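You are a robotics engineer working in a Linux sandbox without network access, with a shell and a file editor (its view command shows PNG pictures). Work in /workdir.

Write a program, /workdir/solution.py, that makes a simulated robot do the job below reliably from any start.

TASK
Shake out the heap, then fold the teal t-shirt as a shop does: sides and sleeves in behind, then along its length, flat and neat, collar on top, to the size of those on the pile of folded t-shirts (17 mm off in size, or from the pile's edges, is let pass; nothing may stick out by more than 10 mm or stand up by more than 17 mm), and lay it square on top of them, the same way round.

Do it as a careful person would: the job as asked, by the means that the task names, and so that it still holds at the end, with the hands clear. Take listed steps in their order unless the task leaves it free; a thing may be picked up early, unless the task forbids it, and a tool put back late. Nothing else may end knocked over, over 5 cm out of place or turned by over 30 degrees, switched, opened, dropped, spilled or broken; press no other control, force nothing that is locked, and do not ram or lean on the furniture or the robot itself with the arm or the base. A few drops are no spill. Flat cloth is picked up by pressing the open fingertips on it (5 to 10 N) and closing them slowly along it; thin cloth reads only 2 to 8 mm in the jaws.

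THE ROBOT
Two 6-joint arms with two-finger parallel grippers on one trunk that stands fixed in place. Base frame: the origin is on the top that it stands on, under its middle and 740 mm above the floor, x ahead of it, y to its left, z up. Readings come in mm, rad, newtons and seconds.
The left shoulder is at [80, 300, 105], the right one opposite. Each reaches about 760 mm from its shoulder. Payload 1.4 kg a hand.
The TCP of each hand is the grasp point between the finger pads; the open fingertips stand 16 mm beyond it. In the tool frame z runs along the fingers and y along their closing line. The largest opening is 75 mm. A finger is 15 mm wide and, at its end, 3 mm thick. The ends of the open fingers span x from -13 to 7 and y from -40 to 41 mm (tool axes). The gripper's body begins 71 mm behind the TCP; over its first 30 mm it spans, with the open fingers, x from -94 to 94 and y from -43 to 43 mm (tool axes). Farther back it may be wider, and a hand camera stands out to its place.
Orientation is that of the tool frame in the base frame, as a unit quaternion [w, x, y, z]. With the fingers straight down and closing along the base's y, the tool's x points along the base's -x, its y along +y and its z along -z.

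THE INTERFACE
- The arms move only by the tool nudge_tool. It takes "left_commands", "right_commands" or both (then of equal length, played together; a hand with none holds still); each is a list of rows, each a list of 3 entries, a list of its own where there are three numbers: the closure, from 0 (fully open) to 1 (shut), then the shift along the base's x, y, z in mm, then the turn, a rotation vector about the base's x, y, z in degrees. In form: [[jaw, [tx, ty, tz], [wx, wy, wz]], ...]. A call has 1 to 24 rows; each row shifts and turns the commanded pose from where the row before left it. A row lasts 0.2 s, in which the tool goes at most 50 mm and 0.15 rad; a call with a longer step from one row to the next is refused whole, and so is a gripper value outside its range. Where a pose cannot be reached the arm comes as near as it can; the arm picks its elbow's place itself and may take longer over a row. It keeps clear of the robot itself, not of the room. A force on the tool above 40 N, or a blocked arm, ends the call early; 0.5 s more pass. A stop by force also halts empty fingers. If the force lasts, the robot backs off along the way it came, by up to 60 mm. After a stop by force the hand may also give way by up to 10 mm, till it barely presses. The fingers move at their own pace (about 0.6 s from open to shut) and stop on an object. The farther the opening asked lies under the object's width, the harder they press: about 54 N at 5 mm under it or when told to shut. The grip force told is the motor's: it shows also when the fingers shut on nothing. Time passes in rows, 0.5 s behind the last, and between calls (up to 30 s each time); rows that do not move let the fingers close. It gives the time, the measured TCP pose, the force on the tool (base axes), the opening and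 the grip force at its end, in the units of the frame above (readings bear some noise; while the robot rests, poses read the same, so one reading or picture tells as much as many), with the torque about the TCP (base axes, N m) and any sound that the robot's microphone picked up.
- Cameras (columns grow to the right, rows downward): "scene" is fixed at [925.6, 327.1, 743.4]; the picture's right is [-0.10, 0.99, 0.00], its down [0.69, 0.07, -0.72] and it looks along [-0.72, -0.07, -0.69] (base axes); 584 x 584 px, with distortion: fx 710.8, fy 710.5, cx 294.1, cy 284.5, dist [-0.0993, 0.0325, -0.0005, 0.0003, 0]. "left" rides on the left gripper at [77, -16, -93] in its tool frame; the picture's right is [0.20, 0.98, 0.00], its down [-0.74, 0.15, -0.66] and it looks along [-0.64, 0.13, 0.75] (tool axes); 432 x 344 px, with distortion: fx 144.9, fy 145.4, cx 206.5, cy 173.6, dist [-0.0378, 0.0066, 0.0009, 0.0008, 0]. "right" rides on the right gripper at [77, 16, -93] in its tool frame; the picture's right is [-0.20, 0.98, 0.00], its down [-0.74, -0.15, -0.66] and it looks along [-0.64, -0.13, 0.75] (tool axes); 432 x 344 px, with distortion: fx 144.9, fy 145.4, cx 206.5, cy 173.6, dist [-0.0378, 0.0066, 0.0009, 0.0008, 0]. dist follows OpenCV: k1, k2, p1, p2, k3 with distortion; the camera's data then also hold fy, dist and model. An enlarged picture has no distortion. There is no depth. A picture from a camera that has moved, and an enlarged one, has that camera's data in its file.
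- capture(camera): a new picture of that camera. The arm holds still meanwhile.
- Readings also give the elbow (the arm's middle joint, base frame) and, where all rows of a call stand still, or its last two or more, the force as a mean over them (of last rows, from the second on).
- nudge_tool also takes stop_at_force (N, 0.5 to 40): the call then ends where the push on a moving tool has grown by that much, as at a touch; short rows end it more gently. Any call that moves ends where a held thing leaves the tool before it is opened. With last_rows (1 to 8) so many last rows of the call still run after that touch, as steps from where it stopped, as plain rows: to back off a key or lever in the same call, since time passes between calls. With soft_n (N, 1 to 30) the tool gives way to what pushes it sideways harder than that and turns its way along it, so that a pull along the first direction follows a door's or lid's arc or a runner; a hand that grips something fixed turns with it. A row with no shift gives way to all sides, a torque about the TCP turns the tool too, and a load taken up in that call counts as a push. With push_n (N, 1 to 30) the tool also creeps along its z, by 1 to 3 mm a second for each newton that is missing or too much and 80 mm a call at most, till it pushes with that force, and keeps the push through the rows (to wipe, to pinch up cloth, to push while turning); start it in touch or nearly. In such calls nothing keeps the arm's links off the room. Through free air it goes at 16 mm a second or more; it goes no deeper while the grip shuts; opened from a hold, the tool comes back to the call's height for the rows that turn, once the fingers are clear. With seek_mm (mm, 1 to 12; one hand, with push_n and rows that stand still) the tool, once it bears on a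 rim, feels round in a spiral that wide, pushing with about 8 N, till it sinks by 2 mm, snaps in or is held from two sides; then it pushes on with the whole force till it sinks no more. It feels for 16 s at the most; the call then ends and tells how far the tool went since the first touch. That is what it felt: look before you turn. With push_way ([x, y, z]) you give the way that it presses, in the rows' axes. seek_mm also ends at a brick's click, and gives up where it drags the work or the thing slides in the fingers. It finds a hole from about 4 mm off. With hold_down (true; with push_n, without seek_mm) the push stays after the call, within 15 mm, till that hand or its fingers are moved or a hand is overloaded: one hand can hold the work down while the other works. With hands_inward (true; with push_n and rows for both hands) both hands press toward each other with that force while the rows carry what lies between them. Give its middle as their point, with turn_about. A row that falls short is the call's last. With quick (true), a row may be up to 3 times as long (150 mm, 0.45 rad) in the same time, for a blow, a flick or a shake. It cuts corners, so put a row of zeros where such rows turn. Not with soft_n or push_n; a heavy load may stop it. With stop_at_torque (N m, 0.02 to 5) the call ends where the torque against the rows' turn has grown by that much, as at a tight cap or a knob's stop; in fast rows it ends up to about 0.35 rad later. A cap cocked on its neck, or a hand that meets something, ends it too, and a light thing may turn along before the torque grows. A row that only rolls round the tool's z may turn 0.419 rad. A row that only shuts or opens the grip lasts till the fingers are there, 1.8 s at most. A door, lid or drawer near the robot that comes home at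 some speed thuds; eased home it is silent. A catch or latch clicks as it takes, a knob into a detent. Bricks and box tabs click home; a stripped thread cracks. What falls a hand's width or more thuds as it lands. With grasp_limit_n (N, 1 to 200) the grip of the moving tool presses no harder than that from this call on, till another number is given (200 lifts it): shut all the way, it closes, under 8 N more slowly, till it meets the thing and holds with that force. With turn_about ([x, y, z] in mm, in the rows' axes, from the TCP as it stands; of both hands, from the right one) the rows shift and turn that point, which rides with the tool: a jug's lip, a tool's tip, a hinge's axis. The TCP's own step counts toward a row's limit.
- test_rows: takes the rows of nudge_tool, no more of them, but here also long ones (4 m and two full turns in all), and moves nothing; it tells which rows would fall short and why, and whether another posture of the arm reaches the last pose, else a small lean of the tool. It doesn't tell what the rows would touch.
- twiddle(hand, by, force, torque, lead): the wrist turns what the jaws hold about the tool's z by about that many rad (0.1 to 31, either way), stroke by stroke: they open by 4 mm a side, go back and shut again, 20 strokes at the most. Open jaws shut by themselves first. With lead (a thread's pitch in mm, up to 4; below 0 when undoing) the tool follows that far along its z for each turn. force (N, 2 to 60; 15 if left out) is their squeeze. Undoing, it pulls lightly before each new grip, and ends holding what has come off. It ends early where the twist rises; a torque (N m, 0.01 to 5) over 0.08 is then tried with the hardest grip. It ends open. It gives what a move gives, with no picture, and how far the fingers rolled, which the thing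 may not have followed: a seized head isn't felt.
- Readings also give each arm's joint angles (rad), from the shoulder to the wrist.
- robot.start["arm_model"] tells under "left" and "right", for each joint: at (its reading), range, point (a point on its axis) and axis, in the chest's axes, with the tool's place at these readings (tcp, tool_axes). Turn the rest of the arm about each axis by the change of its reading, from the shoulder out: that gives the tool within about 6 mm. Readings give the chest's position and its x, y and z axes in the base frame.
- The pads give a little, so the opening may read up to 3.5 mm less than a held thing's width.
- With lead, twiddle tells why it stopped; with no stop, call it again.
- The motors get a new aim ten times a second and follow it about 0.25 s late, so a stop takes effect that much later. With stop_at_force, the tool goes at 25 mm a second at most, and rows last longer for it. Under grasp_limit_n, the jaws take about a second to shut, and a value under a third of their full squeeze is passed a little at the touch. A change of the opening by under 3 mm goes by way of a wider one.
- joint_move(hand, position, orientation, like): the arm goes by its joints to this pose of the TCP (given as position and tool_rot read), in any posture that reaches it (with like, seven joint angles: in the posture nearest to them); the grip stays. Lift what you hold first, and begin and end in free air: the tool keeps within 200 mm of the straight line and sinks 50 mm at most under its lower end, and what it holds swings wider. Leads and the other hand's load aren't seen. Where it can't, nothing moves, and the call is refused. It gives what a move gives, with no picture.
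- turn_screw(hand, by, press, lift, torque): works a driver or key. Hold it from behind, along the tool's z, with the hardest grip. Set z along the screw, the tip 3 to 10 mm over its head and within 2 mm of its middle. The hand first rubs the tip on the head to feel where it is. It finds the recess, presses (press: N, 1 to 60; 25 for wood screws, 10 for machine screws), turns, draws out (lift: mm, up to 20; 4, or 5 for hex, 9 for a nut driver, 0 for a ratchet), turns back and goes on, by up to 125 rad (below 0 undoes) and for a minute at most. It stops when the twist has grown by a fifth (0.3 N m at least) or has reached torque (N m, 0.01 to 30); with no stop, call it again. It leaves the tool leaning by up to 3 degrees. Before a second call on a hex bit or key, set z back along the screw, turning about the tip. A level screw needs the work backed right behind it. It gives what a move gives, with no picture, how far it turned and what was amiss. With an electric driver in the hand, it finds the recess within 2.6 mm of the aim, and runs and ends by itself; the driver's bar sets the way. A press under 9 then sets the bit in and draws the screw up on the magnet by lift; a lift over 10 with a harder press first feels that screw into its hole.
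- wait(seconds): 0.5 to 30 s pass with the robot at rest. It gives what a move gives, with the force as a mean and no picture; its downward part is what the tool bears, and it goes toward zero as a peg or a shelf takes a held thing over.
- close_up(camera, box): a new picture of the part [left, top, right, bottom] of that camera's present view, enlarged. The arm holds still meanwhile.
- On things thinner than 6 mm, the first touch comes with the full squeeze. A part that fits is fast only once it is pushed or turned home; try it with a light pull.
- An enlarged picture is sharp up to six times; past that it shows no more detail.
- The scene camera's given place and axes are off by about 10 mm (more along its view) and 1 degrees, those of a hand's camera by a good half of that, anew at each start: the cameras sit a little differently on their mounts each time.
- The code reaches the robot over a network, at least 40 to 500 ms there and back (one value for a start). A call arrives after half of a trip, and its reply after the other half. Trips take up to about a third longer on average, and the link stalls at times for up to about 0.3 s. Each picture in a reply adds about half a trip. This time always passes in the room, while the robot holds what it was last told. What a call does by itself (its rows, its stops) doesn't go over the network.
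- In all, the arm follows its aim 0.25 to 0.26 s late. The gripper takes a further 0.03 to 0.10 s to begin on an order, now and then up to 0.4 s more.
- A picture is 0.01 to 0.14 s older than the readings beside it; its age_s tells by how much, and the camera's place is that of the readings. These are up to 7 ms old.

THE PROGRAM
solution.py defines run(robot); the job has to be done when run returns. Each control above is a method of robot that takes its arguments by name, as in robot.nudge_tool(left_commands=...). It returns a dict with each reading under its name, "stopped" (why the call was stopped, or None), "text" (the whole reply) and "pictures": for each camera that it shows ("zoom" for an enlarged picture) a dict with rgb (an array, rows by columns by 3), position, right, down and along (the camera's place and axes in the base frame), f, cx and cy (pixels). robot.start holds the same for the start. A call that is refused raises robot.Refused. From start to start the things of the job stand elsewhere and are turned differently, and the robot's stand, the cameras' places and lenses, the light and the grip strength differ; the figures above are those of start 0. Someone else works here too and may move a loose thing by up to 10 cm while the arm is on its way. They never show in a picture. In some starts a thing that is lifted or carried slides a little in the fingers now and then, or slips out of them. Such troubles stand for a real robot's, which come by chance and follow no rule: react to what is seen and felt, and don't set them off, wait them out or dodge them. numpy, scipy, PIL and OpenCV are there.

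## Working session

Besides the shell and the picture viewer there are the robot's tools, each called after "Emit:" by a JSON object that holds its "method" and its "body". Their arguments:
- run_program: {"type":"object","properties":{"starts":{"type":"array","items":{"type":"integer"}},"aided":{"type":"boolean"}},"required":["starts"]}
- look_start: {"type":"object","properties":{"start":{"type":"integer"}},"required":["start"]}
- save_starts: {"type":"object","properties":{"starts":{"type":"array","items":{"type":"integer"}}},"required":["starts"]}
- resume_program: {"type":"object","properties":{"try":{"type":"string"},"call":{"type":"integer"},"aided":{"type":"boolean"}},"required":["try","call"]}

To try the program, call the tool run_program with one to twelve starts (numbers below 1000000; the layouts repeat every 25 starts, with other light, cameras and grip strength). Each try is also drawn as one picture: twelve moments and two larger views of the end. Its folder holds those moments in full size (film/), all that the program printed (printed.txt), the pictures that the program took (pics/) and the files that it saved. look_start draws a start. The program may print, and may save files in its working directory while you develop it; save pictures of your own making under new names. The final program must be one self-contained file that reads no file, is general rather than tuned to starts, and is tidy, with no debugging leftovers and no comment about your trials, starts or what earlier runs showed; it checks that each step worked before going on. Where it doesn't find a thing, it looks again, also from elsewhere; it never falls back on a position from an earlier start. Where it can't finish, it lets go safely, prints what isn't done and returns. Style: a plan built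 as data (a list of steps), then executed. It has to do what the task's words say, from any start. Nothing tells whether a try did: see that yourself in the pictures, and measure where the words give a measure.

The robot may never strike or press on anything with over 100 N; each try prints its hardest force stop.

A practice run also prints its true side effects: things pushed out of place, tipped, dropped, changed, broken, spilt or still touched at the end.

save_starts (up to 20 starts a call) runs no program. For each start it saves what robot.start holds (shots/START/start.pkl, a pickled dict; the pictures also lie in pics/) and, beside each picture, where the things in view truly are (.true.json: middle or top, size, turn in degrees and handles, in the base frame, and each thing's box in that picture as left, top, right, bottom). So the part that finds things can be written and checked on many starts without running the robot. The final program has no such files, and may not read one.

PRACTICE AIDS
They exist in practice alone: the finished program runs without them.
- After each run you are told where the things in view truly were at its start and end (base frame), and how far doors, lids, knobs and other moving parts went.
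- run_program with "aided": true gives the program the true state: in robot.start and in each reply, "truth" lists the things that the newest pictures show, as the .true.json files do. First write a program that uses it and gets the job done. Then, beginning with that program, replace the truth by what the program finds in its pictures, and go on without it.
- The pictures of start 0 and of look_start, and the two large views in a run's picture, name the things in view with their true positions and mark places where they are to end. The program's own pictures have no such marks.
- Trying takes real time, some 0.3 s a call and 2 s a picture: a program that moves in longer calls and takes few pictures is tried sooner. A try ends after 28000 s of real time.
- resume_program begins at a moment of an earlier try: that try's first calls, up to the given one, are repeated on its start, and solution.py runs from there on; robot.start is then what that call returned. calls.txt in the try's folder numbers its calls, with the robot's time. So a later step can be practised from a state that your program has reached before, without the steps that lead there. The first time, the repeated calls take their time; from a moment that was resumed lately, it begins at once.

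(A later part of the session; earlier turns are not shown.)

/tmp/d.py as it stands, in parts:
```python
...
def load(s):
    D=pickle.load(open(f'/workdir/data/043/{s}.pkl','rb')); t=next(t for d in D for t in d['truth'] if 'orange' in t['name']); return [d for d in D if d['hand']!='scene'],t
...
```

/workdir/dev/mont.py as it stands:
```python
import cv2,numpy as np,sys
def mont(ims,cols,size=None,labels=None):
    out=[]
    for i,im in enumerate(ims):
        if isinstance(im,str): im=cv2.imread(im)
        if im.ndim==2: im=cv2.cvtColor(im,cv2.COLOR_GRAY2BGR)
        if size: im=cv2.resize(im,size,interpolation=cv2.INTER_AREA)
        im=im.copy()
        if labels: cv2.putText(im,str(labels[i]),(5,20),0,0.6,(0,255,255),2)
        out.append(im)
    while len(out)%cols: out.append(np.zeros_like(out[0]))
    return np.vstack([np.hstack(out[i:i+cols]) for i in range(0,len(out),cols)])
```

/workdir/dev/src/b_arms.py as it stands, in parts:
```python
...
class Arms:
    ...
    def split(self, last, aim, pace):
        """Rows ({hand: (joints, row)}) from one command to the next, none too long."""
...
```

```bash
cd /workdir; ls runs | tail -30; ls data data/042 | head -60; cat solution.py | tail -60; cat dev/see.py; cat /tmp/f.py | head -80
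```

```text
027_start8
028_start8
029_start8
030_start8
031_start8
032_start8
033_start8
034_start8
035_start8
036_start8
037_start8
038_start8
039_start8
040_start8
041_start1
041_start12
041_start8
042_start8
043_start0
043_start1
043_start10
043_start12
043_start17
043_start20
043_start21
043_start24
043_start3
043_start4
043_start6
043_start7
data:
042
043

data/042:
156_zoom.json
156_zoom.png
159_zoom.json
159_zoom.png
166_zoom.json
166_zoom.png
168_zoom.json
168_zoom.png
170_zoom.json
170_zoom.png
174_zoom.json
174_zoom.png
175_left.json
175_left.png
176_right.json
176_right.png
181_zoom.json
181_zoom.png
182_right.json
182_right.png
183_zoom.json
183_zoom.png
import sys,os; sys.path.insert(0,'/workdir/dev')
from bot4 import *
L=lambda a:np.array([a,-0.21,1.16,1.44,0.2,-1.95]); Rr=lambda a:np.array([a,-0.31,1.07,1.44,-0.2,1.95])
def run(robot):
    b=B4(robot); b.sync(); D=[]; n=int(os.getcwd().split('start')[-1]); say(time.ctime())
    def shot(h,tag,P=None):
        p=b.pic(h); d=dict(tag=tag,hand=h,pic=p,read={k:v for k,v in b.last.items() if k not in('pictures','truth')},truth=b.truth); D.append(d)
        if P is not None:
            uv=project(p,np.array(P,float)); H,W=p['rgb'].shape[:2]; lo=np.clip(uv.min(0),0,[W-30,H-30]); hi=np.clip(uv.max(0),lo+20,[W,H])
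            d['zoom']=robot.close_up(camera=h,box=[int(v) for v in(*lo,*hi)])['pictures']['zoom']
    W=[[x,y,0] for x in(150,680) for y in(-50,500)]; PL=[[x,y,20] for x in(40,450) for y in(-360,80)]
    b.play({h:[(b.q[h],1.)] for h in HANDS},'shut')
    b.travel({'left':L(.1),'right':Rr(-.27)}); shot('left','L',W); shot('right','R',PL); shot('scene','S')
    b.play({'left':[L(.55)],'right':[Rr(.18)]}); shot('left','L',W); shot('right','R',PL)
    b.play({'right':[Rr(.65)]}); shot('right','R',PL)
    b.play({'right':[Rr(1.0)]}); shot('right','R',W)
    b.play({'left':[L(-.35)],'right':[Rr(-.1)]}); shot('left','L',W)
    b.play({'left':[L(-.7)]}); shot('left','L',PL)
    b.play({'left':[L(.1)]}); shot('left','L',W)
    pile=next((t for t in b.truth if 'orange' in t['name']),None) or next(t for d in D for t in d['truth'] if 'orange' in t['name']); say(pile)
    c=np.array(pile['centre'][:2]); yaw=pile.get('turn',pile.get('yaw',44)); yaw=yaw if isinstance(yaw,(int,float)) else 44
    for h,pts in () if n==24 else (('left',[(420,330),(300,120),(560,330)]),('right',[(300,20),(470,-40),(c[0],c[1])])):
        for p in pts:
            Q,_=stance(b.q,{h:(np.array(p,float),30 if h=='right' else -20)},{h:0},{h:0}); z=110
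            b.travel({h:b.column(Q,[h],[z+30])[0][h]}); b.play({h:[(b.column(Q,[h],[z])[0][h],.5)]}); shot(h,'hover'); 
            shot('right' if h=='left' else 'left','other',[b.tip(h)+v for v in([-150,-150,-110],[150,150,100],[150,-150,-110],[-150,150,100])]) if h=='right' and p[0]==470 else 0
        b.play({h:[(b.q[h],1.)]}); b.travel({'left':L(.1),'right':Rr(.18)}); shot(h,'L' if h=='left' else 'R',W if h=='left' else PL)
    if n==10:
        for roll,jaw in((-1.9,0),(-.9,0),(0,0),(.7,0),(1.9,0),(.7,1),(-.9,1)):
            q=ik('left',np.array([380,280,130.]),ori(-4,0,math.degrees(roll))); b.play({'left':[(q,jaw)]*4}); shot('scene','hand',[b.tip('left')+[i,j,k] for i in(-110,110) for j in(-110,110) for k in(0,270)])
    pickle.dump(D,open('data.pkl','wb')); say(time.ctime())
import sys,glob; sys.path.insert(0,'/workdir/dev')
from mont import *
import os
run=sys.argv[1]
d=sorted(glob.glob('/workdir/runs/%s*'%run))[-1] if run!='last' else sorted(glob.glob('/workdir/runs/*'))[-1]
pat=sys.argv[2] if len(sys.argv)>2 else '*'
cols=int(sys.argv[3]) if len(sys.argv)>3 else 3
H=int(sys.argv[4]) if len(sys.argv)>4 else 450
fs=[f for p in pat.split(',') for f in sorted(glob.glob(d+'/pics/'+p+'.png')+glob.glob(d+'/'+p+'.png')+glob.glob(d+'/'+p+'.jpg')) if '/000_' not in f and 'film.png' not in f]
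if len(sys.argv)>5:
    a,b=sys.argv[5].split(':'); fs=fs[int(a) if a else None:int(b) if b else None]
ims=[]
for f in fs:
    im=cv2.imread(f); k=H/max(im.shape[:2]); im=cv2.resize(im,None,fx=k,fy=k,interpolation=cv2.INTER_AREA if k<1 else cv2.INTER_CUBIC); ims.append(im)
h=max(i.shape[0] for i in ims); w=max(i.shape[1] for i in ims)
ims=[cv2.copyMakeBorder(i,0,h-i.shape[0],0,w-i.shape[1],0) for i in ims]
cv2.imwrite('/workdir/dev/m1.png',mont(ims,cols,None,[os.path.basename(f)[:-4] for f in fs])); print(d,len(fs))
import sys; sys.path.insert(0,'/tmp'); from d import *
MM=pickle.load(open('/tmp/mm.pkl','rb'))
def apex(pics,guess):
    g=np.max([p['rgb'].mean(2) for p in pics],0).astype(np.float32); v,u=np.mgrid[-8:17,-12:13]; T=np.clip(np.maximum(np.abs(u)-1.8-.33*v,-v)+.5,0,1).astype(np.float32)
    u0,v0=np.round(guess).astype(int); S=cv2.matchTemplate(g[v0-22:v0+31,u0-26:u0+27],T,cv2.TM_CCOEFF_NORMED); S=cv2.resize(S,None,fx=5,fy=5,interpolation=cv2.INTER_CUBIC); _,m,_,loc=cv2.minMaxLoc(S)
    return (np.array(loc)-2)/5+[u0-14,v0-14],m
def cal(V,M,use,sq=(.7,.7,.7,2,2,2),sm=(3.5,.01),se=.003,sa=1.):
    n=len(V); H=np.array([int(d['hand']=='right') for d in V]); q=np.array([joints(d['hand'],d['read']) for d in V]); P0=np.array([d['pic']['position'] for d in V]); C0=np.array([axes(d['pic']) for d in V])
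    def fk(q):
        a,b=chain('left',q),chain('right',q); return np.where(H[:,None],b[0],a[0]),np.where(H[:,None,None],b[1],a[1])
    p0,R0=fk(q); mp=np.einsum('nji,nj->ni',R0,P0-p0); mR=R0.transpose(0,2,1)@C0
    M=[m for m in M if m[0] in use and m[1] in use]; AP=np.array([5.5,0,16]); tips=[]
    for h in(0,1):
        k=[i for i in use if H[i]==h and i<9]; guess=project(V[k[0]]['pic'],p0[k[0]]+R0[k[0]]@AP); uv,m=apex([V[i]['pic'] for i in k],guess); tips.append((k[0],rays(V[k[0]]['pic'],[uv])[0])); 
        if m<.8: print('weak',m)
    I=np.concatenate([[m[0]]*len(m[2]) for m in M]); J=np.concatenate([[m[1]]*len(m[2]) for m in M]); A=np.concatenate([m[2] for m in M]); B=np.concatenate([m[3] for m in M])
    S=np.r_[np.tile(np.r_[np.radians(sq),[sm[0]]*3,[sm[1]]*3],2),[se]*(3*n)]
    def poses(x):
        x=x*S; g=x[:24].reshape(2,12)[H]; p,R=fk(q+g[:,:6]); return p+np.einsum('nij,nj->ni',R,mp+g[:,6:9]),R@mR@Rot.from_rotvec(g[:,9:]+x[24:].reshape(-1,3)).as_matrix()
    def data(x):
        P,C=poses(x); t=P[J]-P[I]; g=(x*S)[:24].reshape(2,12)
        f=[np.cross(mR[k]@Rot.from_rotvec(g[h,9:]).as_matrix()@r,AP-mp[k]-g[h,6:9])/sa for h,(k,r) in enumerate(tips)]
        return np.r_[epi(np.einsum('nij,nj->ni',C[I],A),np.einsum('nij,nj->ni',C[J],B),t/np.linalg.norm(t,axis=1)[:,None]),f[0],f[1]]
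    x=np.zeros(len(S))
    for s in(.03,.01,.004,.002):
        for it in range(4):
            e=data(x); Jm=np.stack([(data(x+1e-3*v)-e)/1e-3 for v in np.eye(len(x))],1); w=s*s/(s*s+e*e)**2*W; w[-6:]=1
            x=x-np.linalg.solve(Jm.T@(Jm*w[:,None])+np.eye(len(x)),Jm.T@(w*e)+x)
    g=(x*S)[:24].reshape(2,12)[H]; p,R=fk(q+g[:,:6]); return x*S,poses(x),p+R@[0,0,16]-p0-R0@[0,0,16]
W=1
def pmask(p,t):
    im=pileview(p,t,1.); lab=cv2.cvtColor(cv2.GaussianBlur(im,(0,0),1),cv2.COLOR_BGR2LAB).astype(float); c=np.hypot(lab[...,1]-128,lab[...,2]-128); ok=(c>8)&(lab[...,1]>132)
    th=cv2.threshold(c[ok].astype(np.uint8),0,1,cv2.THRESH_OTSU)[0]; return (c>th+2).astype(np.float32),cv2.erode(ok.astype(np.uint8),np.ones((5,5))),im
def shift(a,b,ok):
    best=min((np.abs(np.roll(a,(i,j),(0,1))-b)[ok>0].sum(),j,-i) for i in range(-24,25,1) for j in range(-24,25,1)); return np.array(best[1:])
if __name__=='__main__':
  data={s:load(s) for s in SS}
  for name,use,k in(('9',range(9),{}),('6',[0,3,4,5,6,7],{}),('6+hover',[0,3,4,5,6,7,10,13],{}),('6+hover wide',[0,3,4,5,6,7,10,13],dict(sq=(1.2,1.2,1.2,2,2,2)))):
    E=[]
    for s in SS:
        V,t=data[s]; x,(P,C),dt=cal(V,MM[s],list(use),**k)
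        out=[measure(pileview(moved(V[i]['zoom'],V[i]['pic'],P[i],C[i]),t)) for i in(3,7)]
        a=pmask(moved(V[3]['zoom'],V[3]['pic'],P[3],C[3]),t)[0]; sh=[]
        for i in(16,13,10):
            b,ok,im=pmask(moved(V[i]['pic'],V[i]['pic'],P[i],C[i]),t); sh.append(shift(a[::2,::2],b[::2,::2],ok[::2,::2])*2)
        E.append(np.r_[out[0],out[1],sh[0],sh[1],sh[2]])
        if name=='6': print(s,*out,*sh,dt[[9,10,13,16]].round().tolist())
    print(name,np.mean(E,0),'\n   sd',np.std(E,0))
```

```bash
cd /workdir; cat dev/exp_final1.py; cat dev/bot4.py | head -150; for r in runs/0{0,1,2}*; do echo $r $(ls $r/pics 2>/dev/null | wc -l) $(ls $r/film 2>/dev/null | wc -l) $(ls $r); done | cut -c1-200
```

```text
import sys,os; sys.path.insert(0,'/workdir/dev')
from bot4 import *
def run(robot):
    b=start(robot); t0=time.time(); look(b,BOX); S={'left':1,'right':-1}
    at=place(np.array([411,197.]),-89.5); pl=place(np.array([278,-161.]),-46); box=[[x,y,z] for x in(130,450) for y in(-340,50) for z in (0,200)]; W=77
    T={h:(at(0,W*S[h]),.5) for h in S}
    lift={h:[at(0,(W+2)*S[h],60),at(0,(W+2)*S[h],150),at(0,(W+2)*S[h],262)] for h in S}
    move={h:[pl(-135,(W+2)*S[h],262)] for h in S}
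    lay={h:[pl(-125,(W+2)*S[h],242),pl(40,(W+2)*S[h],92),pl(84,(W+2)*S[h],60)] for h in S}
    lean={'left':[0,20,30],'right':[0,40,50]}
    Q=best(b,T,{h:lift[h]+move[h]+lay[h] for h in S},{h:[0]*4+lean[h] for h in S}); say(time.time()-t0)
    if not b.grab(Q,HANDS,jaw=0,rows=10,floor=3): return
    b.go({h:lift[h][:2] for h in S},'lift',step=14); look(b,[at(i,j,z) for i in(-200,200) for j in(-170,170) for z in(0,230)])
    b.go({h:lift[h][2:] for h in S},'lift',step=14); look(b,[at(i,j,z) for i in(-150,150) for j in(-170,170) for z in(0,300)])
    b.go(move,'move',step=25); look(b,box)
    b.go(lay,'lay',lean,step=13); look(b,box); b.pic('left'); b.pic('right')
    b.release(HANDS,jaw=.5,by={h:heading(-46)*45+UP*8 for h in S}); b.travel({'left':np.array([0.9,-0.15,1.0,1.44,0,0]),'right':np.array([0.18,-0.31,1.07,1.44,-0.2,1.95])}); look(b,box)
    zoom(b,'right',[pl(i*160,j*140,42) for i in(-1,1) for j in(-1,1)]); say(b.teal()); b.save(); say(time.ctime())
import sys; sys.path.insert(0,'/workdir/dev')
from bot3 import *
import arm as A
from arm import heading,bearing,attitude,chain,fingertips,settle,firmness,first_guess,gaps,UP
ROOM=36
def stance(Q,T,flip,tilt):
    "T: hand -> (point, ridge yaw); returns joints on the cloth, cost"
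    Q=dict(Q); G={}
    for h,(p,yaw) in T.items():
        yaw=yaw+180*flip[h]; p=np.r_[p[:2],0]; Q[h]=first_guess(h,p,yaw); G[h]=(p+UP*30,attitude(yaw,tilt[h]),firmness(yaw,200,6,30))
    Q,c=settle(Q,G,ROOM,.1)
    for h in T:
        y=bearing(np.cross(chain(h,Q[h])[1][:,1],UP)); G[h]=(G[h][0],attitude(y,tilt[h]),firmness(y,200,6,0)); 
    return Q,c
def route(Q,W,lean=None,step=20,firm=(8,20,20),yaw=None):
    "W: hand -> fingertip waypoints; the grips turn with the line between the hands; lean: hand -> degrees at each waypoint, toward the left of the line right->left"
    hs=list(W); P={h:np.array([fingertips(h,Q[h])]+list(W[h])) for h in hs}; R0={h:chain(h,Q[h])[1] for h in hs}
    d=np.r_[0,np.cumsum(np.max([np.linalg.norm(np.diff(P[h],axis=0),axis=1) for h in hs],0)+1e-6)]; ts=np.linspace(0,d[-1],math.ceil(d[-1]/step)+1)
    X={h:np.stack([np.interp(ts,d,P[h][:,i]) for i in range(3)],1) for h in hs}
    if len(hs)==2: e=X['left']-X['right']; ang=np.degrees(np.unwrap(np.arctan2(e[:,1],e[:,0])))
    else: ang=np.full(len(ts),yaw if yaw is not None else bearing(-R0[hs[0]][:,0]))
    def leaning(h):
        z=R0[h][:,2]; return math.degrees(math.atan2(z@heading(ang[0]+90),-z[2]))
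    L={h:np.interp(ts,d,np.r_[leaning(h),lean[h] if lean else [0]*(len(d)-1)]) for h in hs}
    out=[]; cost=0
    for i in range(1,len(ts)):
        G={}
        for h in hs:
            R=Rot.from_rotvec(heading(ang[i])*(L[h][i]-L[h][0]),degrees=True).as_matrix()@rz(math.radians(ang[i]-ang[0]))@R0[h]
            G[h]=(X[h][i],R,firmness(ang[i],*firm))
        Q,c=settle(Q,G,ROOM,4); out.append(Q); cost+=c
    miss=max(np.linalg.norm(fingertips(h,q[h])-X[h][i+1]) for i,q in enumerate(out) for h in hs)
    return out,cost/len(out),miss
def describe(h,q,yaw):
    R=chain(h,q)[1]; z=R[:,2]; e=Rot.from_matrix(rz(-math.radians(yaw))@R@R0.T).as_euler('XYZ',degrees=True); return f'{h[0]} lean {e[0]:.0f} tilt {-e[1]:.0f} twist {e[2]:.0f}'
def best(b,T,W,lean=None,tilts=(-15,0,20,40)):
    import itertools
    opts={}
    for h in T:
        o=[]
        for f in(0,1):
            for t in tilts:
                Q,c=stance({},{h:T[h]},{h:f},{h:t}); o.append((c,f,t))
        m=min(o)[0]; opts[h]=[v[1:] for v in o if v[0]<m+60]
    res=[]
    for combo in itertools.product(*opts.values()):
        Q,c=stance(b.q,T,{h:v[0] for h,v in zip(T,combo)},{h:v[1] for h,v in zip(T,combo)})
        if any(np.abs(np.r_[Q['left']-r[1]['left'],Q['right']-r[1]['right']]).max()<.12 for r in res): continue
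        out,c2,miss=route(Q,W,lean,step=90); res.append((c+c2,Q,combo,c,c2,miss))
    res.sort(key=lambda v:v[0]); say('  best',[(r[2],round(r[3]),round(r[4]),round(r[5])) for r in res[:3]]); return res[0][1]
class B4(B3):
    def tip(s,h): return fingertips(h,s.q[h])
    def go(s,W,tag,lean=None,step=20,**k):
        out,c,miss=route(s.q,W,lean,step,**k); Q=out[-1]; e=fingertips('left',Q['left'])-fingertips('right',Q['right'])
        say('  route',round(c),'miss',round(miss,1),'gap',round(min(gaps(chain('left',q['left'])[2],chain('right',q['right'])[2]).min() for q in out)),[describe(h,Q[h],bearing(e)) for h in W])
        return s.play({h:[q[h] for q in out] for h in W},tag)
    def column(s,Q,hs,zs):
        "the stance Q moved to these fingertip heights"
        out=[]; G={h:(fingertips(h,Q[h]),chain(h,Q[h])[1]) for h in hs}
        for z in zs:
            Q,_=settle(Q,{h:(np.r_[G[h][0][:2],z[h] if isinstance(z,dict) else z],G[h][1],firmness(bearing(np.cross(G[h][1][:,1],UP)),200,30,60)) for h in hs},ROOM-8,1); out.append(Q)
        return out
    def grab(s,Q,hs,jaw=.5,rows=1,floor=0,deep=7,least=.8):
        say('  stance',[describe(h,Q[h],bearing(np.cross(chain(h,Q[h])[1][:,1],UP)))+' yaw %.0f'%bearing(np.cross(chain(h,Q[h])[1][:,1],UP)) for h in hs])
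        low={h:floor-(deep+max(0,np.hypot(*(fingertips(h,Q[h])-BASE[h])[:2])-200)/40)+10*abs(chain(h,Q[h])[1][2,0])+(3 if h=='right' else 0) for h in hs}
        s.travel({h:s.column(Q,hs,[floor+70])[0][h] for h in hs},'over')
        s.play({h:[(q[h],jaw) for q in s.column(Q,hs,[floor+58,floor+48])] for h in hs},'hover')
        for k in range(3):
            C=s.column(dict(s.q,**{h:Q[h] for h in hs}),hs,[floor+34]+[{h:low[h]-6*k+u for h in hs} for u in(30,22,16,11,5,0)])
            s.play({h:[(C[0][h],jaw)]*(3 if k else 1)+[q[h] for q in C[1:]] for h in hs},'down')
            s.play({h:[(s.q[h],jaw+(1-jaw)*t/rows) for t in range(1,rows+1)] for h in hs},'close')
            hs=[h for h in hs if s.last[h+'_opening']<least]
            if not hs: return True
        return False
    def release(s,hs,jaw=.4,by=None):
        s.play({h:[(s.q[h],jaw)] for h in hs},'open'); Q=s.q; out=[]; G={h:(s.tip(h),chain(h,Q[h])[1]) for h in hs}
        by={h:np.zeros(3) for h in hs}|(by or {})
        for u,z in([(.25,0),(.5,0),(.75,0),(1,0)] if any(np.any(v) for v in by.values()) else [])+[(1,20),(1,45),(1,70)]:
            Q,_=settle(Q,{h:(G[h][0]+by[h]*u+UP*z,G[h][1],8*np.eye(3)) for h in hs},ROOM,2); out.append(Q)
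        s.play({h:[q[h] for q in out] for h in hs},'up')
def start(robot,run=None,tag=None):
    b=B4(robot); b.scene=pickle.load(open('/workdir/shots/8/start.pkl','rb'))['pictures']['scene']
    if run is None: b.sync(); return b
    L=[l for l in pickle.load(open(f'/workdir/runs/{run}_start8/log.pkl','rb'))['log'] if l['tag']==(tag or l['tag'])][-1]; b.q=dict(L['q']); b.cmd=dict(L['cmd']); b.jaw={h:1. for h in HANDS}
    return b
runs/004_start8 0 0 calls.txt film.png printed.txt solution.py
runs/005_start8 0 0 calls.txt film.png log.pkl printed.txt solution.py
runs/006_start1 0 0 calls.txt film.png printed.txt solution.py
runs/006_start12 0 0 calls.txt film.png printed.txt solution.py
runs/006_start24 0 0 calls.txt film.png log.pkl printed.txt solution.py
runs/006_start8 0 0 calls.txt film.png printed.txt solution.py
runs/007_start8 0 0 calls.txt film.png log.pkl log.txt printed.txt solution.py
runs/008_start8 0 0 calls.txt film.png log.pkl log.txt printed.txt solution.py
runs/009_start8 0 0 calls.txt film.png log.pkl log.txt printed.txt solution.py
runs/010_start8 0 0 calls.txt film.png log.txt printed.txt solution.py
runs/011_start8 0 0 calls.txt film.png log.pkl log.txt printed.txt solution.py
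runs/012_start8 0 0 calls.txt film.png log.pkl log.txt printed.txt solution.py
runs/013_start8 0 0 calls.txt film.png log.pkl log.txt printed.txt solution.py
runs/014_start8 0 0 calls.txt film.png log.pkl log.txt printed.txt solution.py
runs/015_start8 0 0 calls.txt film.png log.txt printed.txt solution.py
runs/016_start12 0 0 calls.txt film.png printed.txt solution.py tests.pkl
runs/016_start8 0 0 calls.txt film.png printed.txt solution.py tests.pkl
runs/017_start12 0 0 calls.txt film.png printed.txt solution.py tests.pkl
runs/017_start8 0 0 calls.txt film.png printed.txt solution.py tests.pkl
runs/018_start8 0 0 calls.txt film.png log.txt printed.txt solution.py
runs/019_start8 0 0 calls.txt film.png log.pkl log.txt printed.txt solution.py
runs/020_start8 0 0 calls.txt film.png log.pkl log.txt printed.txt solution.py
runs/021_start8 0 0 calls.txt film.png log.pkl log.txt printed.txt solution.py
runs/022_start8 0 0 calls.txt film.png log.pkl log.txt printed.txt solution.py
runs/023_start8 0 0 calls.txt film.png log.pkl log.txt printed.txt solution.py
runs/024_start8 0 0 calls.txt film.png log.pkl log.txt printed.txt solution.py
runs/025_start8 0 0 calls.txt film.png log.pkl log.txt printed.txt solution.py
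runs/026_start8 0 0 calls.txt film.png log.pkl log.txt printed.txt solution.py
runs/027_start8 0 0 calls.txt film.png log.pkl log.txt printed.txt solution.py
runs/028_start8 0 0 calls.txt film.png log.pkl log.txt printed.txt solution.py
runs/029_start8 0 0 calls.txt film.png log.txt printed.txt solution.py
```

```bash
cd /workdir; cat > /tmp/g1.py <<'E'
import sys,pickle,glob; sys.path.insert(0,'/workdir/dev')
import numpy as np,cv2
from mont import mont
ims=[]
for s in (0,1,3,4,6,7,10,12,17,20,21,24):
    D=pickle.load(open(f'/workdir/data/043/{s}.pkl','rb'))
    ims.append(D[0]['pic']['rgb'][...,::-1].copy())
    if s==0: print([(d['tag'],d['hand'],d['pic']['rgb'].shape,d.get('zoom') and d['zoom']['rgb'].shape) for d in D]); print(D[0]['truth'])
cv2.imwrite('/workdir/dev/m1.png',mont(ims,4,None,[str(i) for i in range(12)]))
E
python /tmp/g1.py; cat runs/023_start8/solution.py; cut -c1-230 runs/023_start8/log.txt; cat runs/023_start8/printed.txt | head -30
```

```text
[('L', 'left', (344, 432, 3), (343, 432, 3)), ('R', 'right', (344, 432, 3), (343, 432, 3)), ('S', 'scene', (584, 584, 3), None), ('L', 'left', (344, 432, 3), (343, 432, 3)), ('R', 'right', (344, 432, 3), (343, 432, 3)), ('R', 'right', (344, 432, 3), (343, 432, 3)), ('R', 'right', (344, 432, 3), (343, 432, 3)), ('L', 'left', (344, 432, 3), (343, 432, 3)), ('L', 'left', (344, 432, 3), (343, 432, 3)), ('L', 'left', (344, 432, 3), (343, 432, 3)), ('hover', 'left', (344, 432, 3), None), ('hover', 'left', (344, 432, 3), None), ('hover', 'left', (344, 432, 3), None), ('L', 'left', (344, 432, 3), (343, 432, 3)), ('hover', 'right', (344, 432, 3), None), ('hover', 'right', (344, 432, 3), None), ('other', 'left', (344, 432, 3), (343, 432, 3)), ('hover', 'right', (344, 432, 3), None), ('R', 'right', (344, 432, 3), (343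, 432, 3))]
[{'name': 'teal t-shirt', 'centre': [490.0, 146.0, 32.0], 'corners': [[528.0, 45.0, 2.0], [510.0, 266.0, 4.0], [454.0, 253.0, 4.0], [440.0, 29.0, 8.0]], 'top_z': 111.0, 'own_corners': [[430.0, 198.0, 1.0], [488.0, 154.0, 1.0], [455.0, 42.0, 1.0], [505.0, 239.0, 1.0]], 'lies_open': 0.2, 'neck': [533.0, 71.0, 5.0]}]
import sys,os; sys.path.insert(0,'/workdir/dev')
from bot3 import *
Z=np.array([0,0,1.])
def run(robot):
    b=B3(robot); b.scene=pickle.load(open('/workdir/shots/8/start.pkl','rb'))['pictures']['scene']; b.sync()
    P={'left':np.array([488,420.]),'right':np.array([508,70.])}
    if not b.pinch({h:(P[h],93) for h in P}): return
    Y={'left':405,'right':35}
    b.carry({h:[[330,Y[h],200],[330,Y[h],370]] for h in P},'lift'); look(b)
    b.carry({h:[[240,Y[h],345],[240,Y[h],300],[440,Y[h],70],[475,Y[h],24]] for h in P},'lay',step=22); look(b)
    b.drop(HANDS,jaw=.5); b.clear(); look(b)
    t=b.teal(); C=np.array(t['own_corners'])[:,:2]; N=np.array(t['neck'][:2])
    P={'left':np.array([N[0]-90,408.]),'right':np.array([C[0,0]+60,C[0,1]+14])}; say(P)
    if not b.pinch({h:(P[h],90) for h in P}): return
    u=np.array([1.,0,0]); G={h:np.r_[P[h],0]+[0,8 if h=='left' else -8,0] for h in P}; H=160
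    b.carry({h:[G[h]+u*(H-15)+Z*H] for h in P},'lift',step=20); look(b)
    b.carry({h:[G[h]+u*(H-40)+Z*(H-25),G[h]+u*25+Z*50,G[h]+Z*24] for h in P},'lay',step=15)
    b.drop(HANDS,jaw=.5); b.clear(); look(b); b.save()
jump t=204.3 r2 | l 224,514,385 e 2,2,-2 F 2,0,3 op 30.0  
jump t=205.2 r1 | r 344,-272,355 e 3,1,-4 F 1,0,0 op 29.9  
  gap 235
  stance {'left': array([93.,  0.]), 'right': array([83., 39.])}
over t=208.7 r3 | l 491,416,107 e 3,-4,2 F -3,-2,-2 op 30.0 | r 500,69,107 e -8,-1,2 F -3,-3,-2 op 29.9  
hover t=210.3 r2 | l 490,420,66 e 2,0,4 F -1,-1,0 op 37.9 | r 511,62,64 e 3,-8,1 F -5,-3,-1 op 37.1  
down t=212.4 r10 | l 489,421,17 e 1,1,9 F 1,1,5 op 37.9 | r 510,74,28 e 2,4,12 F 4,2,6 op 37.1  
close t=214.2 r13 | l 489,421,16 e 1,1,8 F -1,0,6 op 2.8 | r 511,76,27 e 3,6,12 F 4,2,4 op 3.1  
  gap 194
lift t=218.8 r38 | l 329,406,367 e -1,1,-3 F 1,0,-1 op 2.8 | r 327,37,372 e -3,2,2 F 0,1,-1 op 3.1  
    [[[337,19,122],[372,37,330],[348,369,230],[307,345,36]],[335,443,273],[[372,37,330],[337,449,234],[325,453,222],[334,16,167]]] 0.16 371.0
  gap 198
lay t=224.4 r35 | l 479,404,27 e 4,-1,3 F -3,-1,-1 op 2.7 | r 473,33,27 e -2,-2,3 F -2,-1,5 op 3.1  
    [[[271,3,2],[489,30,1],[381,351,1],[225,326,1]],[416,432,2],[[504,31,12],[490,422,10],[217,359,16],[271,3,2]]] 0.71 28.0
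open t=226.0 r9 | l 482,405,27 e 7,0,3 F -2,-1,0 op 37.8 | r 476,35,27 e 1,0,3 F 0,0,0 op 37.1  
  gap 203
up t=227.5 r13 | l 476,405,101 e 1,0,-3 F -1,-1,-2 op 37.8 | r 478,36,109 e 3,1,5 F -2,-2,-1 op 37.1  
clear t=230.5 r5 | r 342,-274,351 e -7,-3,-3 F -1,1,2 op 37.1 | l 232,515,381 e 0,-1,0 F 0,-1,0 op 37.8  
    [[[271,3,2],[494,34,2],[381,351,1],[225,326,1]],[416,432,2],[[516,36,7],[497,423,21],[217,359,16],[271,3,2]]] 0.74 31.0
{'left': array([326., 408.]), 'right': array([331.,  17.])}
  gap 196
  stance {'left': array([90.,  0.]), 'right': array([90.,  0.])}
over t=234.2 r4 | l 330,407,106 e 4,-1,1 F 0,0,1 op 37.8 | r 330,20,106 e -1,3,1 F -2,-3,-2 op 37.1  
hover t=235.4 r1 | l 323,406,64 e -3,-2,1 F 0,0,0 op 37.8 | r 330,17,63 e 0,0,0 F -1,1,0 op 37.1  
down t=237.5 r12 | l 325,409,16 e -1,1,9 F 0,0,7 op 37.8 | r 330,18,19 e 0,1,8 F 1,2,6 op 37.1  
close t=239.7 r21 | l 326,408,16 e 0,0,8 F -1,2,10 op 3.1 | r 330,17,19 e -1,0,8 F 0,2,8 op 3.5  
  gap 198
lift t=242.6 r27 | l 471,411,164 e 0,-5,4 F -3,-1,-1 op 3.1 | r 474,9,145 e -2,0,-15 F 4,4,0 op 3.5  
    [[[474,10,76],[493,36,2],[379,352,1],[412,338,26]],[471,435,68],[[503,11,118],[511,424,10],[472,451,18],[464,12,27]]] 0.24 161.0
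  gap 211
lay t=246.5 r33 | l 324,414,21 e -2,-2,-3 F 2,0,0 op 3.1 | r 334,12,25 e 3,3,1 F 2,2,2 op 3.5  
open t=247.9 r9 | l 326,418,21 e 0,2,-3 F 1,0,0 op 37.6 | r 333,13,24 e 2,4,0 F 2,2,2 op 37.4  
  gap 211
up t=249.3 r9 | l 329,420,102 e 3,4,-2 F 1,0,-1 op 37.6 | r 333,14,98 e 2,5,-6 F 0,-1,0 op 37.4  
clear t=252.4 r3 | r 345,-268,356 e -4,3,2 F -1,0,3 op 37.4 | l 231,516,387 e 0,0,6 F 1,-1,0 op 37.6  
    [[[376,5,2],[494,36,2],[379,352,1],[407,333,5]],[399,425,2],[[515,37,8],[502,418,13],[317,415,17],[341,-3,13]]] 0.52 29.0
```

View /workdir/dev/m1.png

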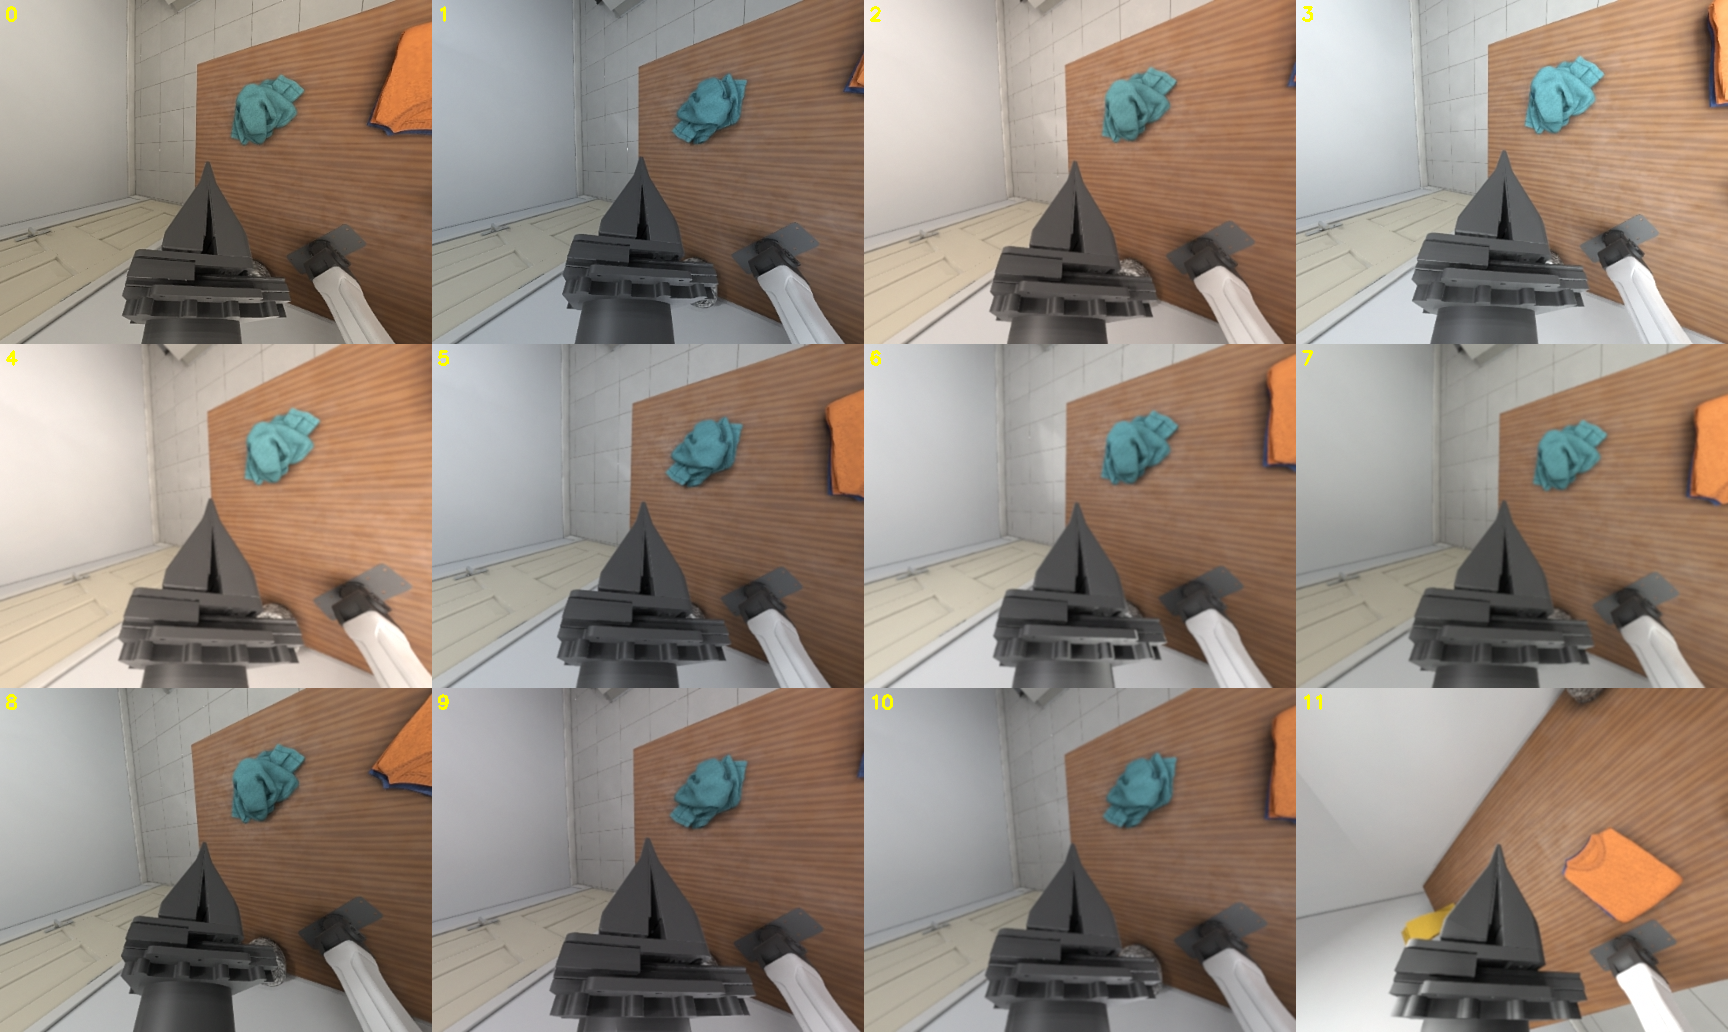

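View /workdir/runs/023_start8/film.png

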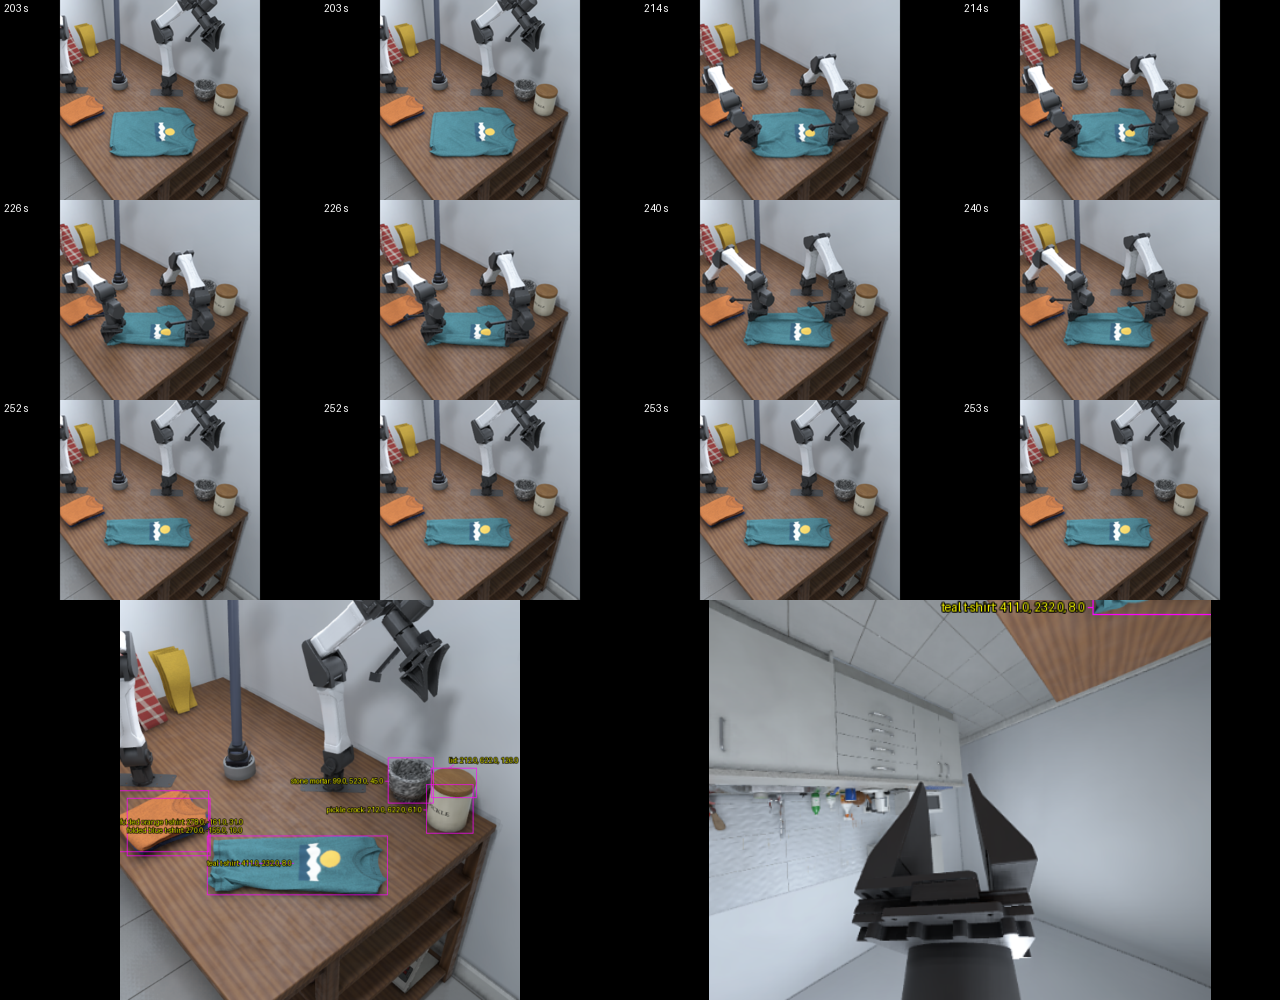

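```bash
cd /workdir; for r in 005 007 008 009 011 012 013 014 019 020 021 022; do echo "=== $r"; sed -n '/^def run/,$p' runs/${r}_start8/solution.py | cut -c1-260; done; python - <<'E'
import cv2,numpy as np
ims=[]
for r in '005 007 008 009 011 012 013 014 019 020 021 022'.split():
    im=cv2.imread(f'/workdir/runs/{r}_start8/film.png'); a=im[600:,120:520].copy(); cv2.putText(a,r,(5,30),0,1,(0,255,255),2); ims.append(a)
cv2.imwrite('/workdir/dev/m1.png',np.vstack([np.hstack(ims[i:i+4]) for i in(0,4,8)]))
E
```

```text
=== 005
def run(robot):
    b=Bot(robot)
    h='left'
    c=np.array(b.teal()['centre'])
    b.jgo('right',[330,-330,300],ori(0,45))
    p=np.array([c[0],c[1],170.]); b.jgo(h,p,radial(h,p))
    b.pic('left')
    p=np.array([c[0],c[1],50.]); b.go(h,p,radial(h,p,10))
    b.grip(h,1)
    p=np.array([420,130,300.]); b.jgo(h,p,radial(h,p))
    print(b.teal())
    p=np.array([420,130,560.]); b.jgo(h,p,radial(h,p))
    robot.wait(seconds=1)
    b.pic('scene'); b.pic('right'); b.pic('left')
    print(b.teal())
    b.save()
=== 007
def run(robot):
    b=Bot(robot)
    def pinch(h,q):
        p=np.array([q[0],q[1],90.]); R=radial(h,p,0); b.jgo(h,p,R,jaw=0); b.pic(h)
        b.go(h,[q[0],q[1],20],R)
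        b.play({h:[(*b.cmd[h],j) for j in(0,1)]},'pinch',push_n=6,push_way=[0,0,-1])
    J(b,'right',PARK['right']); J(b,'left',SV['left'],jaw=1); b.pic('left'); J(b,'left',PARK['left'],jaw=0); info(b)
    q=np.array(b.teal()['own_corners'][2]); pinch('right',q+[-5,20,0])
    h='right'
    b.go(h,b.cmd[h][0]+[-30,0,60],radial(h,b.cmd[h][0]+[-30,0,60]))
    p=np.array([350,40,630.]); b.jgo(h,p,radial(h,p)); info(b); b.pic('scene'); b.pic('right')
    b.save()
=== 008
def run(robot):
    b=Bot(robot); b.jaw['right']=1
    h='right'
    b.jgo(h,[380,230,440],radial(h,[380,230,440])); info(b)
    b.play({h:track(b,h,poly([[380,230,440],[410,60,220],[420,0,160]],14))},'lay'); info(b); b.pic('scene')
    oc=np.array(b.teal()['own_corners']); pinch(b,'left',oc[3]+[0,-15,0]); info(b)
    pl,pr=b.cmd['left'][0],b.cmd['right'][0]
    b.jgo('left',pl+[0,0,40],radial('left',pl+[0,0,40])); pl=b.cmd['left'][0]
    b.play({'left':track(b,'left',poly([pl,[380,330,400]],16)),'right':track(b,'right',poly([pr,[380,-20,400]],16))},'lift'); info(b)
    b.go('left',[380,400,400],radial('left',[380,400,400],45),step=20); info(b); b.pic('scene')
    b.jgo('left',[380,400,400],track(b,'left',[[380,400,400]])[0][1])
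    b.play({'left':track(b,'left',poly([[380,400,400],[250,410,320],[520,420,40],[550,420,25]],24)),'right':track(b,'right',poly([[380,-20,400],[250,-10,320],[520,0,40],[550,0,25]],24))},'lay'); info(b); b.pic('scene')
    b.play({h:[(*b.cmd[h],0.3)] for h in BASE},'open')
    b.play({h:b.line(h,b.cmd[h][0]+[0,0,80],radial(h,b.cmd[h][0]+[0,0,80]),n=3) for h in BASE},'up')
    J(b,'right',PARK['right']); J(b,'left',SV['left'],jaw=1); b.pic('left'); b.pic('scene'); info(b)
    b.save()
=== 009
def run(robot):
    b=Bot(robot)
    oc=np.array(b.teal()['own_corners'])
    q={'left':oc[0]+[15,-20,0],'right':oc[1]+[15,20,0]}
    for h in BASE:
        p=q[h]*[1,1,0]+[0,0,70]; b.jgo(h,p,radial(h,p),jaw=0.4); b.pic(h)
    both(b,lambda h:b.line(h,q[h]*[1,1,0]+[0,0,18],n=2))
    both(b,lambda h:[(*b.cmd[h],j) for j in(.4,1)],'pinch',push_n=6,push_way=[0,0,-1]); info(b)
    Y={'left':q['left'][1]-40,'right':q['right'][1]-40}
    both(b,lambda h:track(b,h,poly([b.cmd[h][0],[350,Y[h],440]],18)),'lift'); info(b); b.pic('scene')
    both(b,lambda h:[(b.cmd[h][0]+[x,0,0],b.cmd[h][1],1) for x in(-50,-50,30,30,-50,-50,0,0,0,0)],'shake',quick=True); info(b); b.pic('scene')
    both(b,lambda h:track(b,h,poly([b.cmd[h][0],[210,Y[h],400],[520,Y[h],50],[550,Y[h],22]],24)),'lay'); info(b); b.pic('scene')
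    both(b,lambda h:[(*b.cmd[h],0.5)],'open')
    up(b,BASE)
    J(b,'right',PARK['right']); J(b,'left',SV['left'],jaw=1)
    P=[[x,y,0] for x in(180,600) for y in(-50,450)]
    zoom(b,'left',P); zoom(b,'scene',P); info(b); say(b.teal())
    b.save()
=== 011
def run(robot):
    b=B2(robot)
    Y={'left':357,'right':63}
    def pts(h,P): return b.poses(h,P,[lean(h,p,0,lo=66) for p in np.array(P,float)])
    b.play({h:pts(h,[[x,Y[h],z] for x,z in((330,470),(330,370),(330,370),(330,470),(330,470),(330,370),(330,370),(330,470),(330,470))]) for h in BASE},'shake',quick=True); info(b); b.pic('scene')
    b.play({h:b.track(h,[[200,Y[h],440],[200,Y[h],410],[540,Y[h],60],[580,Y[h],25]],20,0) for h in BASE},'lay'); info(b); b.pic('scene')
    b.play({h:[(b.q[h],.5)] for h in BASE},'open')
    b.play({h:b.track(h,[b.pos(h)+[0,0,70]],3,0) for h in BASE},'up')
    b.survey()
    b.save()
=== 012
def run(robot):
    b=B2(robot)
    Y={'left':357,'right':63}
    def pts(h,P): return b.poses(h,P,[lean(h,p,0,lo=66) for p in np.array(P,float)])
    b.play({h:b.track(h,[[200,Y[h],440],[200,Y[h],410],[540,Y[h],60],[580,Y[h],25]],20,0) for h in BASE},'lay'); info(b); b.pic('scene')
    b.play({h:[(b.q[h],.5)] for h in BASE},'open')
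    b.play({h:b.track(h,[b.pos(h)+[0,0,70]],3,0) for h in BASE},'up')
    b.survey()
    b.save()
=== 013
def run(robot):
    b=B2(robot)
    Y={'left':357,'right':60}
    b.play({h:b.track(h,[[590,Y[h],440]],8,0) for h in BASE},'out'); info(b)
    b.play({h:b.track(h,[[590,Y[h],390],[270,Y[h],60],[215,Y[h],22]],20,0) for h in BASE},'lay'); info(b); b.pic('scene')
    b.drop(BASE)
    b.survey()
    b.save()
=== 014
def run(robot):
    b=B2(robot)
    q={'left':np.array([575,345]),'right':np.array([578,85])}
    for h in BASE:
        p=np.r_[q[h],120]; b.jump(h,ik(h,p,lean(h,p)))
    b.pinch({h:(q[h],None) for h in BASE})
    if min(b.last[h+'_opening'] for h in BASE)<1: b.save(); return
    Y={'left':345,'right':85}
    b.play({h:b.track(h,[[460,Y[h],250],[480,Y[h],440],[590,Y[h],440]],16) for h in BASE},'lift'); b.pic('scene'); info(b)
    b.play({h:b.track(h,[[590,Y[h],390],[280,Y[h],60],[225,Y[h],22]],20) for h in BASE},'lay'); info(b)
    b.drop(BASE)
    b.jump('right',[-0.2,-0.2,1.2,1.3,0,0]); b.jump('left',[0.6,-0.15,1.0,1.44,0,0]); look(b)
    b.save()
=== 019
def run(robot):
    b=B3(robot); b.scene=pickle.load(open('/workdir/shots/8/start.pkl','rb'))['pictures']['scene']
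    b.sync(); T={'left':([572,88],None),'right':([232,70],None)}
    if not b.pinch(T): return b.save()
    b.carry({'left':[[560,200,200],[420,380,400],[330,430,410]],'right':[[235,60,200],[300,20,400],[330,50,410]]},'lift',yaw={'left':20,'right':50}); look(b)
    b.carry({'left':[[215,430,380],[215,430,330],[480,430,75],[535,430,25]],'right':[[215,45,380],[215,45,330],[480,45,75],[535,45,25]]},'lay'); look(b)
    b.drop(HANDS); b.clear(); look(b); b.save()
=== 020
def run(robot):
    b=B3(robot); b.scene=pickle.load(open('/workdir/shots/8/start.pkl','rb'))['pictures']['scene']
    b.sync(); T={'left':([572,88],None),'right':([232,70],None)}
    if not b.pinch(T): return b.save()
    b.carry({'left':[[560,200,200],[420,380,400],[330,430,410]],'right':[[235,60,200],[300,20,400],[330,50,410]]},'lift',yaw={'left':20,'right':50}); look(b)
    b.carry({'left':[[215,430,380],[215,430,330],[480,430,75],[535,430,25]],'right':[[215,45,380],[215,45,330],[480,45,75],[535,45,25]]},'lay'); look(b)
    b.drop(HANDS); b.clear(); look(b); b.save()
=== 021
def run(robot):
    b=B3(robot); b.scene=pickle.load(open('/workdir/shots/8/start.pkl','rb'))['pictures']['scene']; b.sync()
    under(b,{'left':np.array([493,418.]),'right':np.array([516,68.])},np.array([-1,-.06]),3)
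    under(b,{'left':np.array([306,408.]),'right':np.array([328,45.])},np.array([1,.06]),93)
    b.save()
=== 022
def run(robot):
    b=B3(robot); b.scene=pickle.load(open('/workdir/shots/8/start.pkl','rb'))['pictures']['scene']; b.sync()
    P={'left':np.array([520,256.]),'right':np.array([333,244.])}
    if not b.pinch({h:(P[h],3) for h in P}): raise SystemExit
    Z=np.array([0,0,1.]); u=np.array([-.06,1,0]); G={h:np.r_[P[h],0] for h in P}
    b.carry({h:[G[h]+u*40+Z*120,G[h]+Z*230-u*30,G[h]+Z*290-u*120] for h in P},'lift',step=20); look(b)
    c=np.array([278,-161,42.]); a=math.radians(44); w=np.array([math.cos(a),math.sin(a),0]); u=np.array([-w[1],w[0],0]); S={'left':1,'right':-1}
    at=lambda h,s,z:c+w*S[h]*96+u*s+Z*z
    b.carry({h:[at(h,125,275)] for h in P},'move',step=25,yaw={'left':-40,'right':45})
    box=[[x,y,z] for x in(130,430) for y in(-320,50) for z in (0,200)]; look(b,box)
    b.carry({h:[at(h,125,235),at(h,-80,60),at(h,-108,30)] for h in P},'lay',step=15); look(b,box)
    b.drop(HANDS,jaw=.5); b.play({'left':[np.array([0.3,-0.15,1.0,1.44,0,0])],'right':[np.array([0.18,-0.31,1.07,1.44,-0.2,1.95])]}); look(b,box)
    zoom(b,'right',[c+w*i*140+u*j*160 for i in(-1,1) for j in(-1,1)]); say(b.teal())
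    b.save()
```

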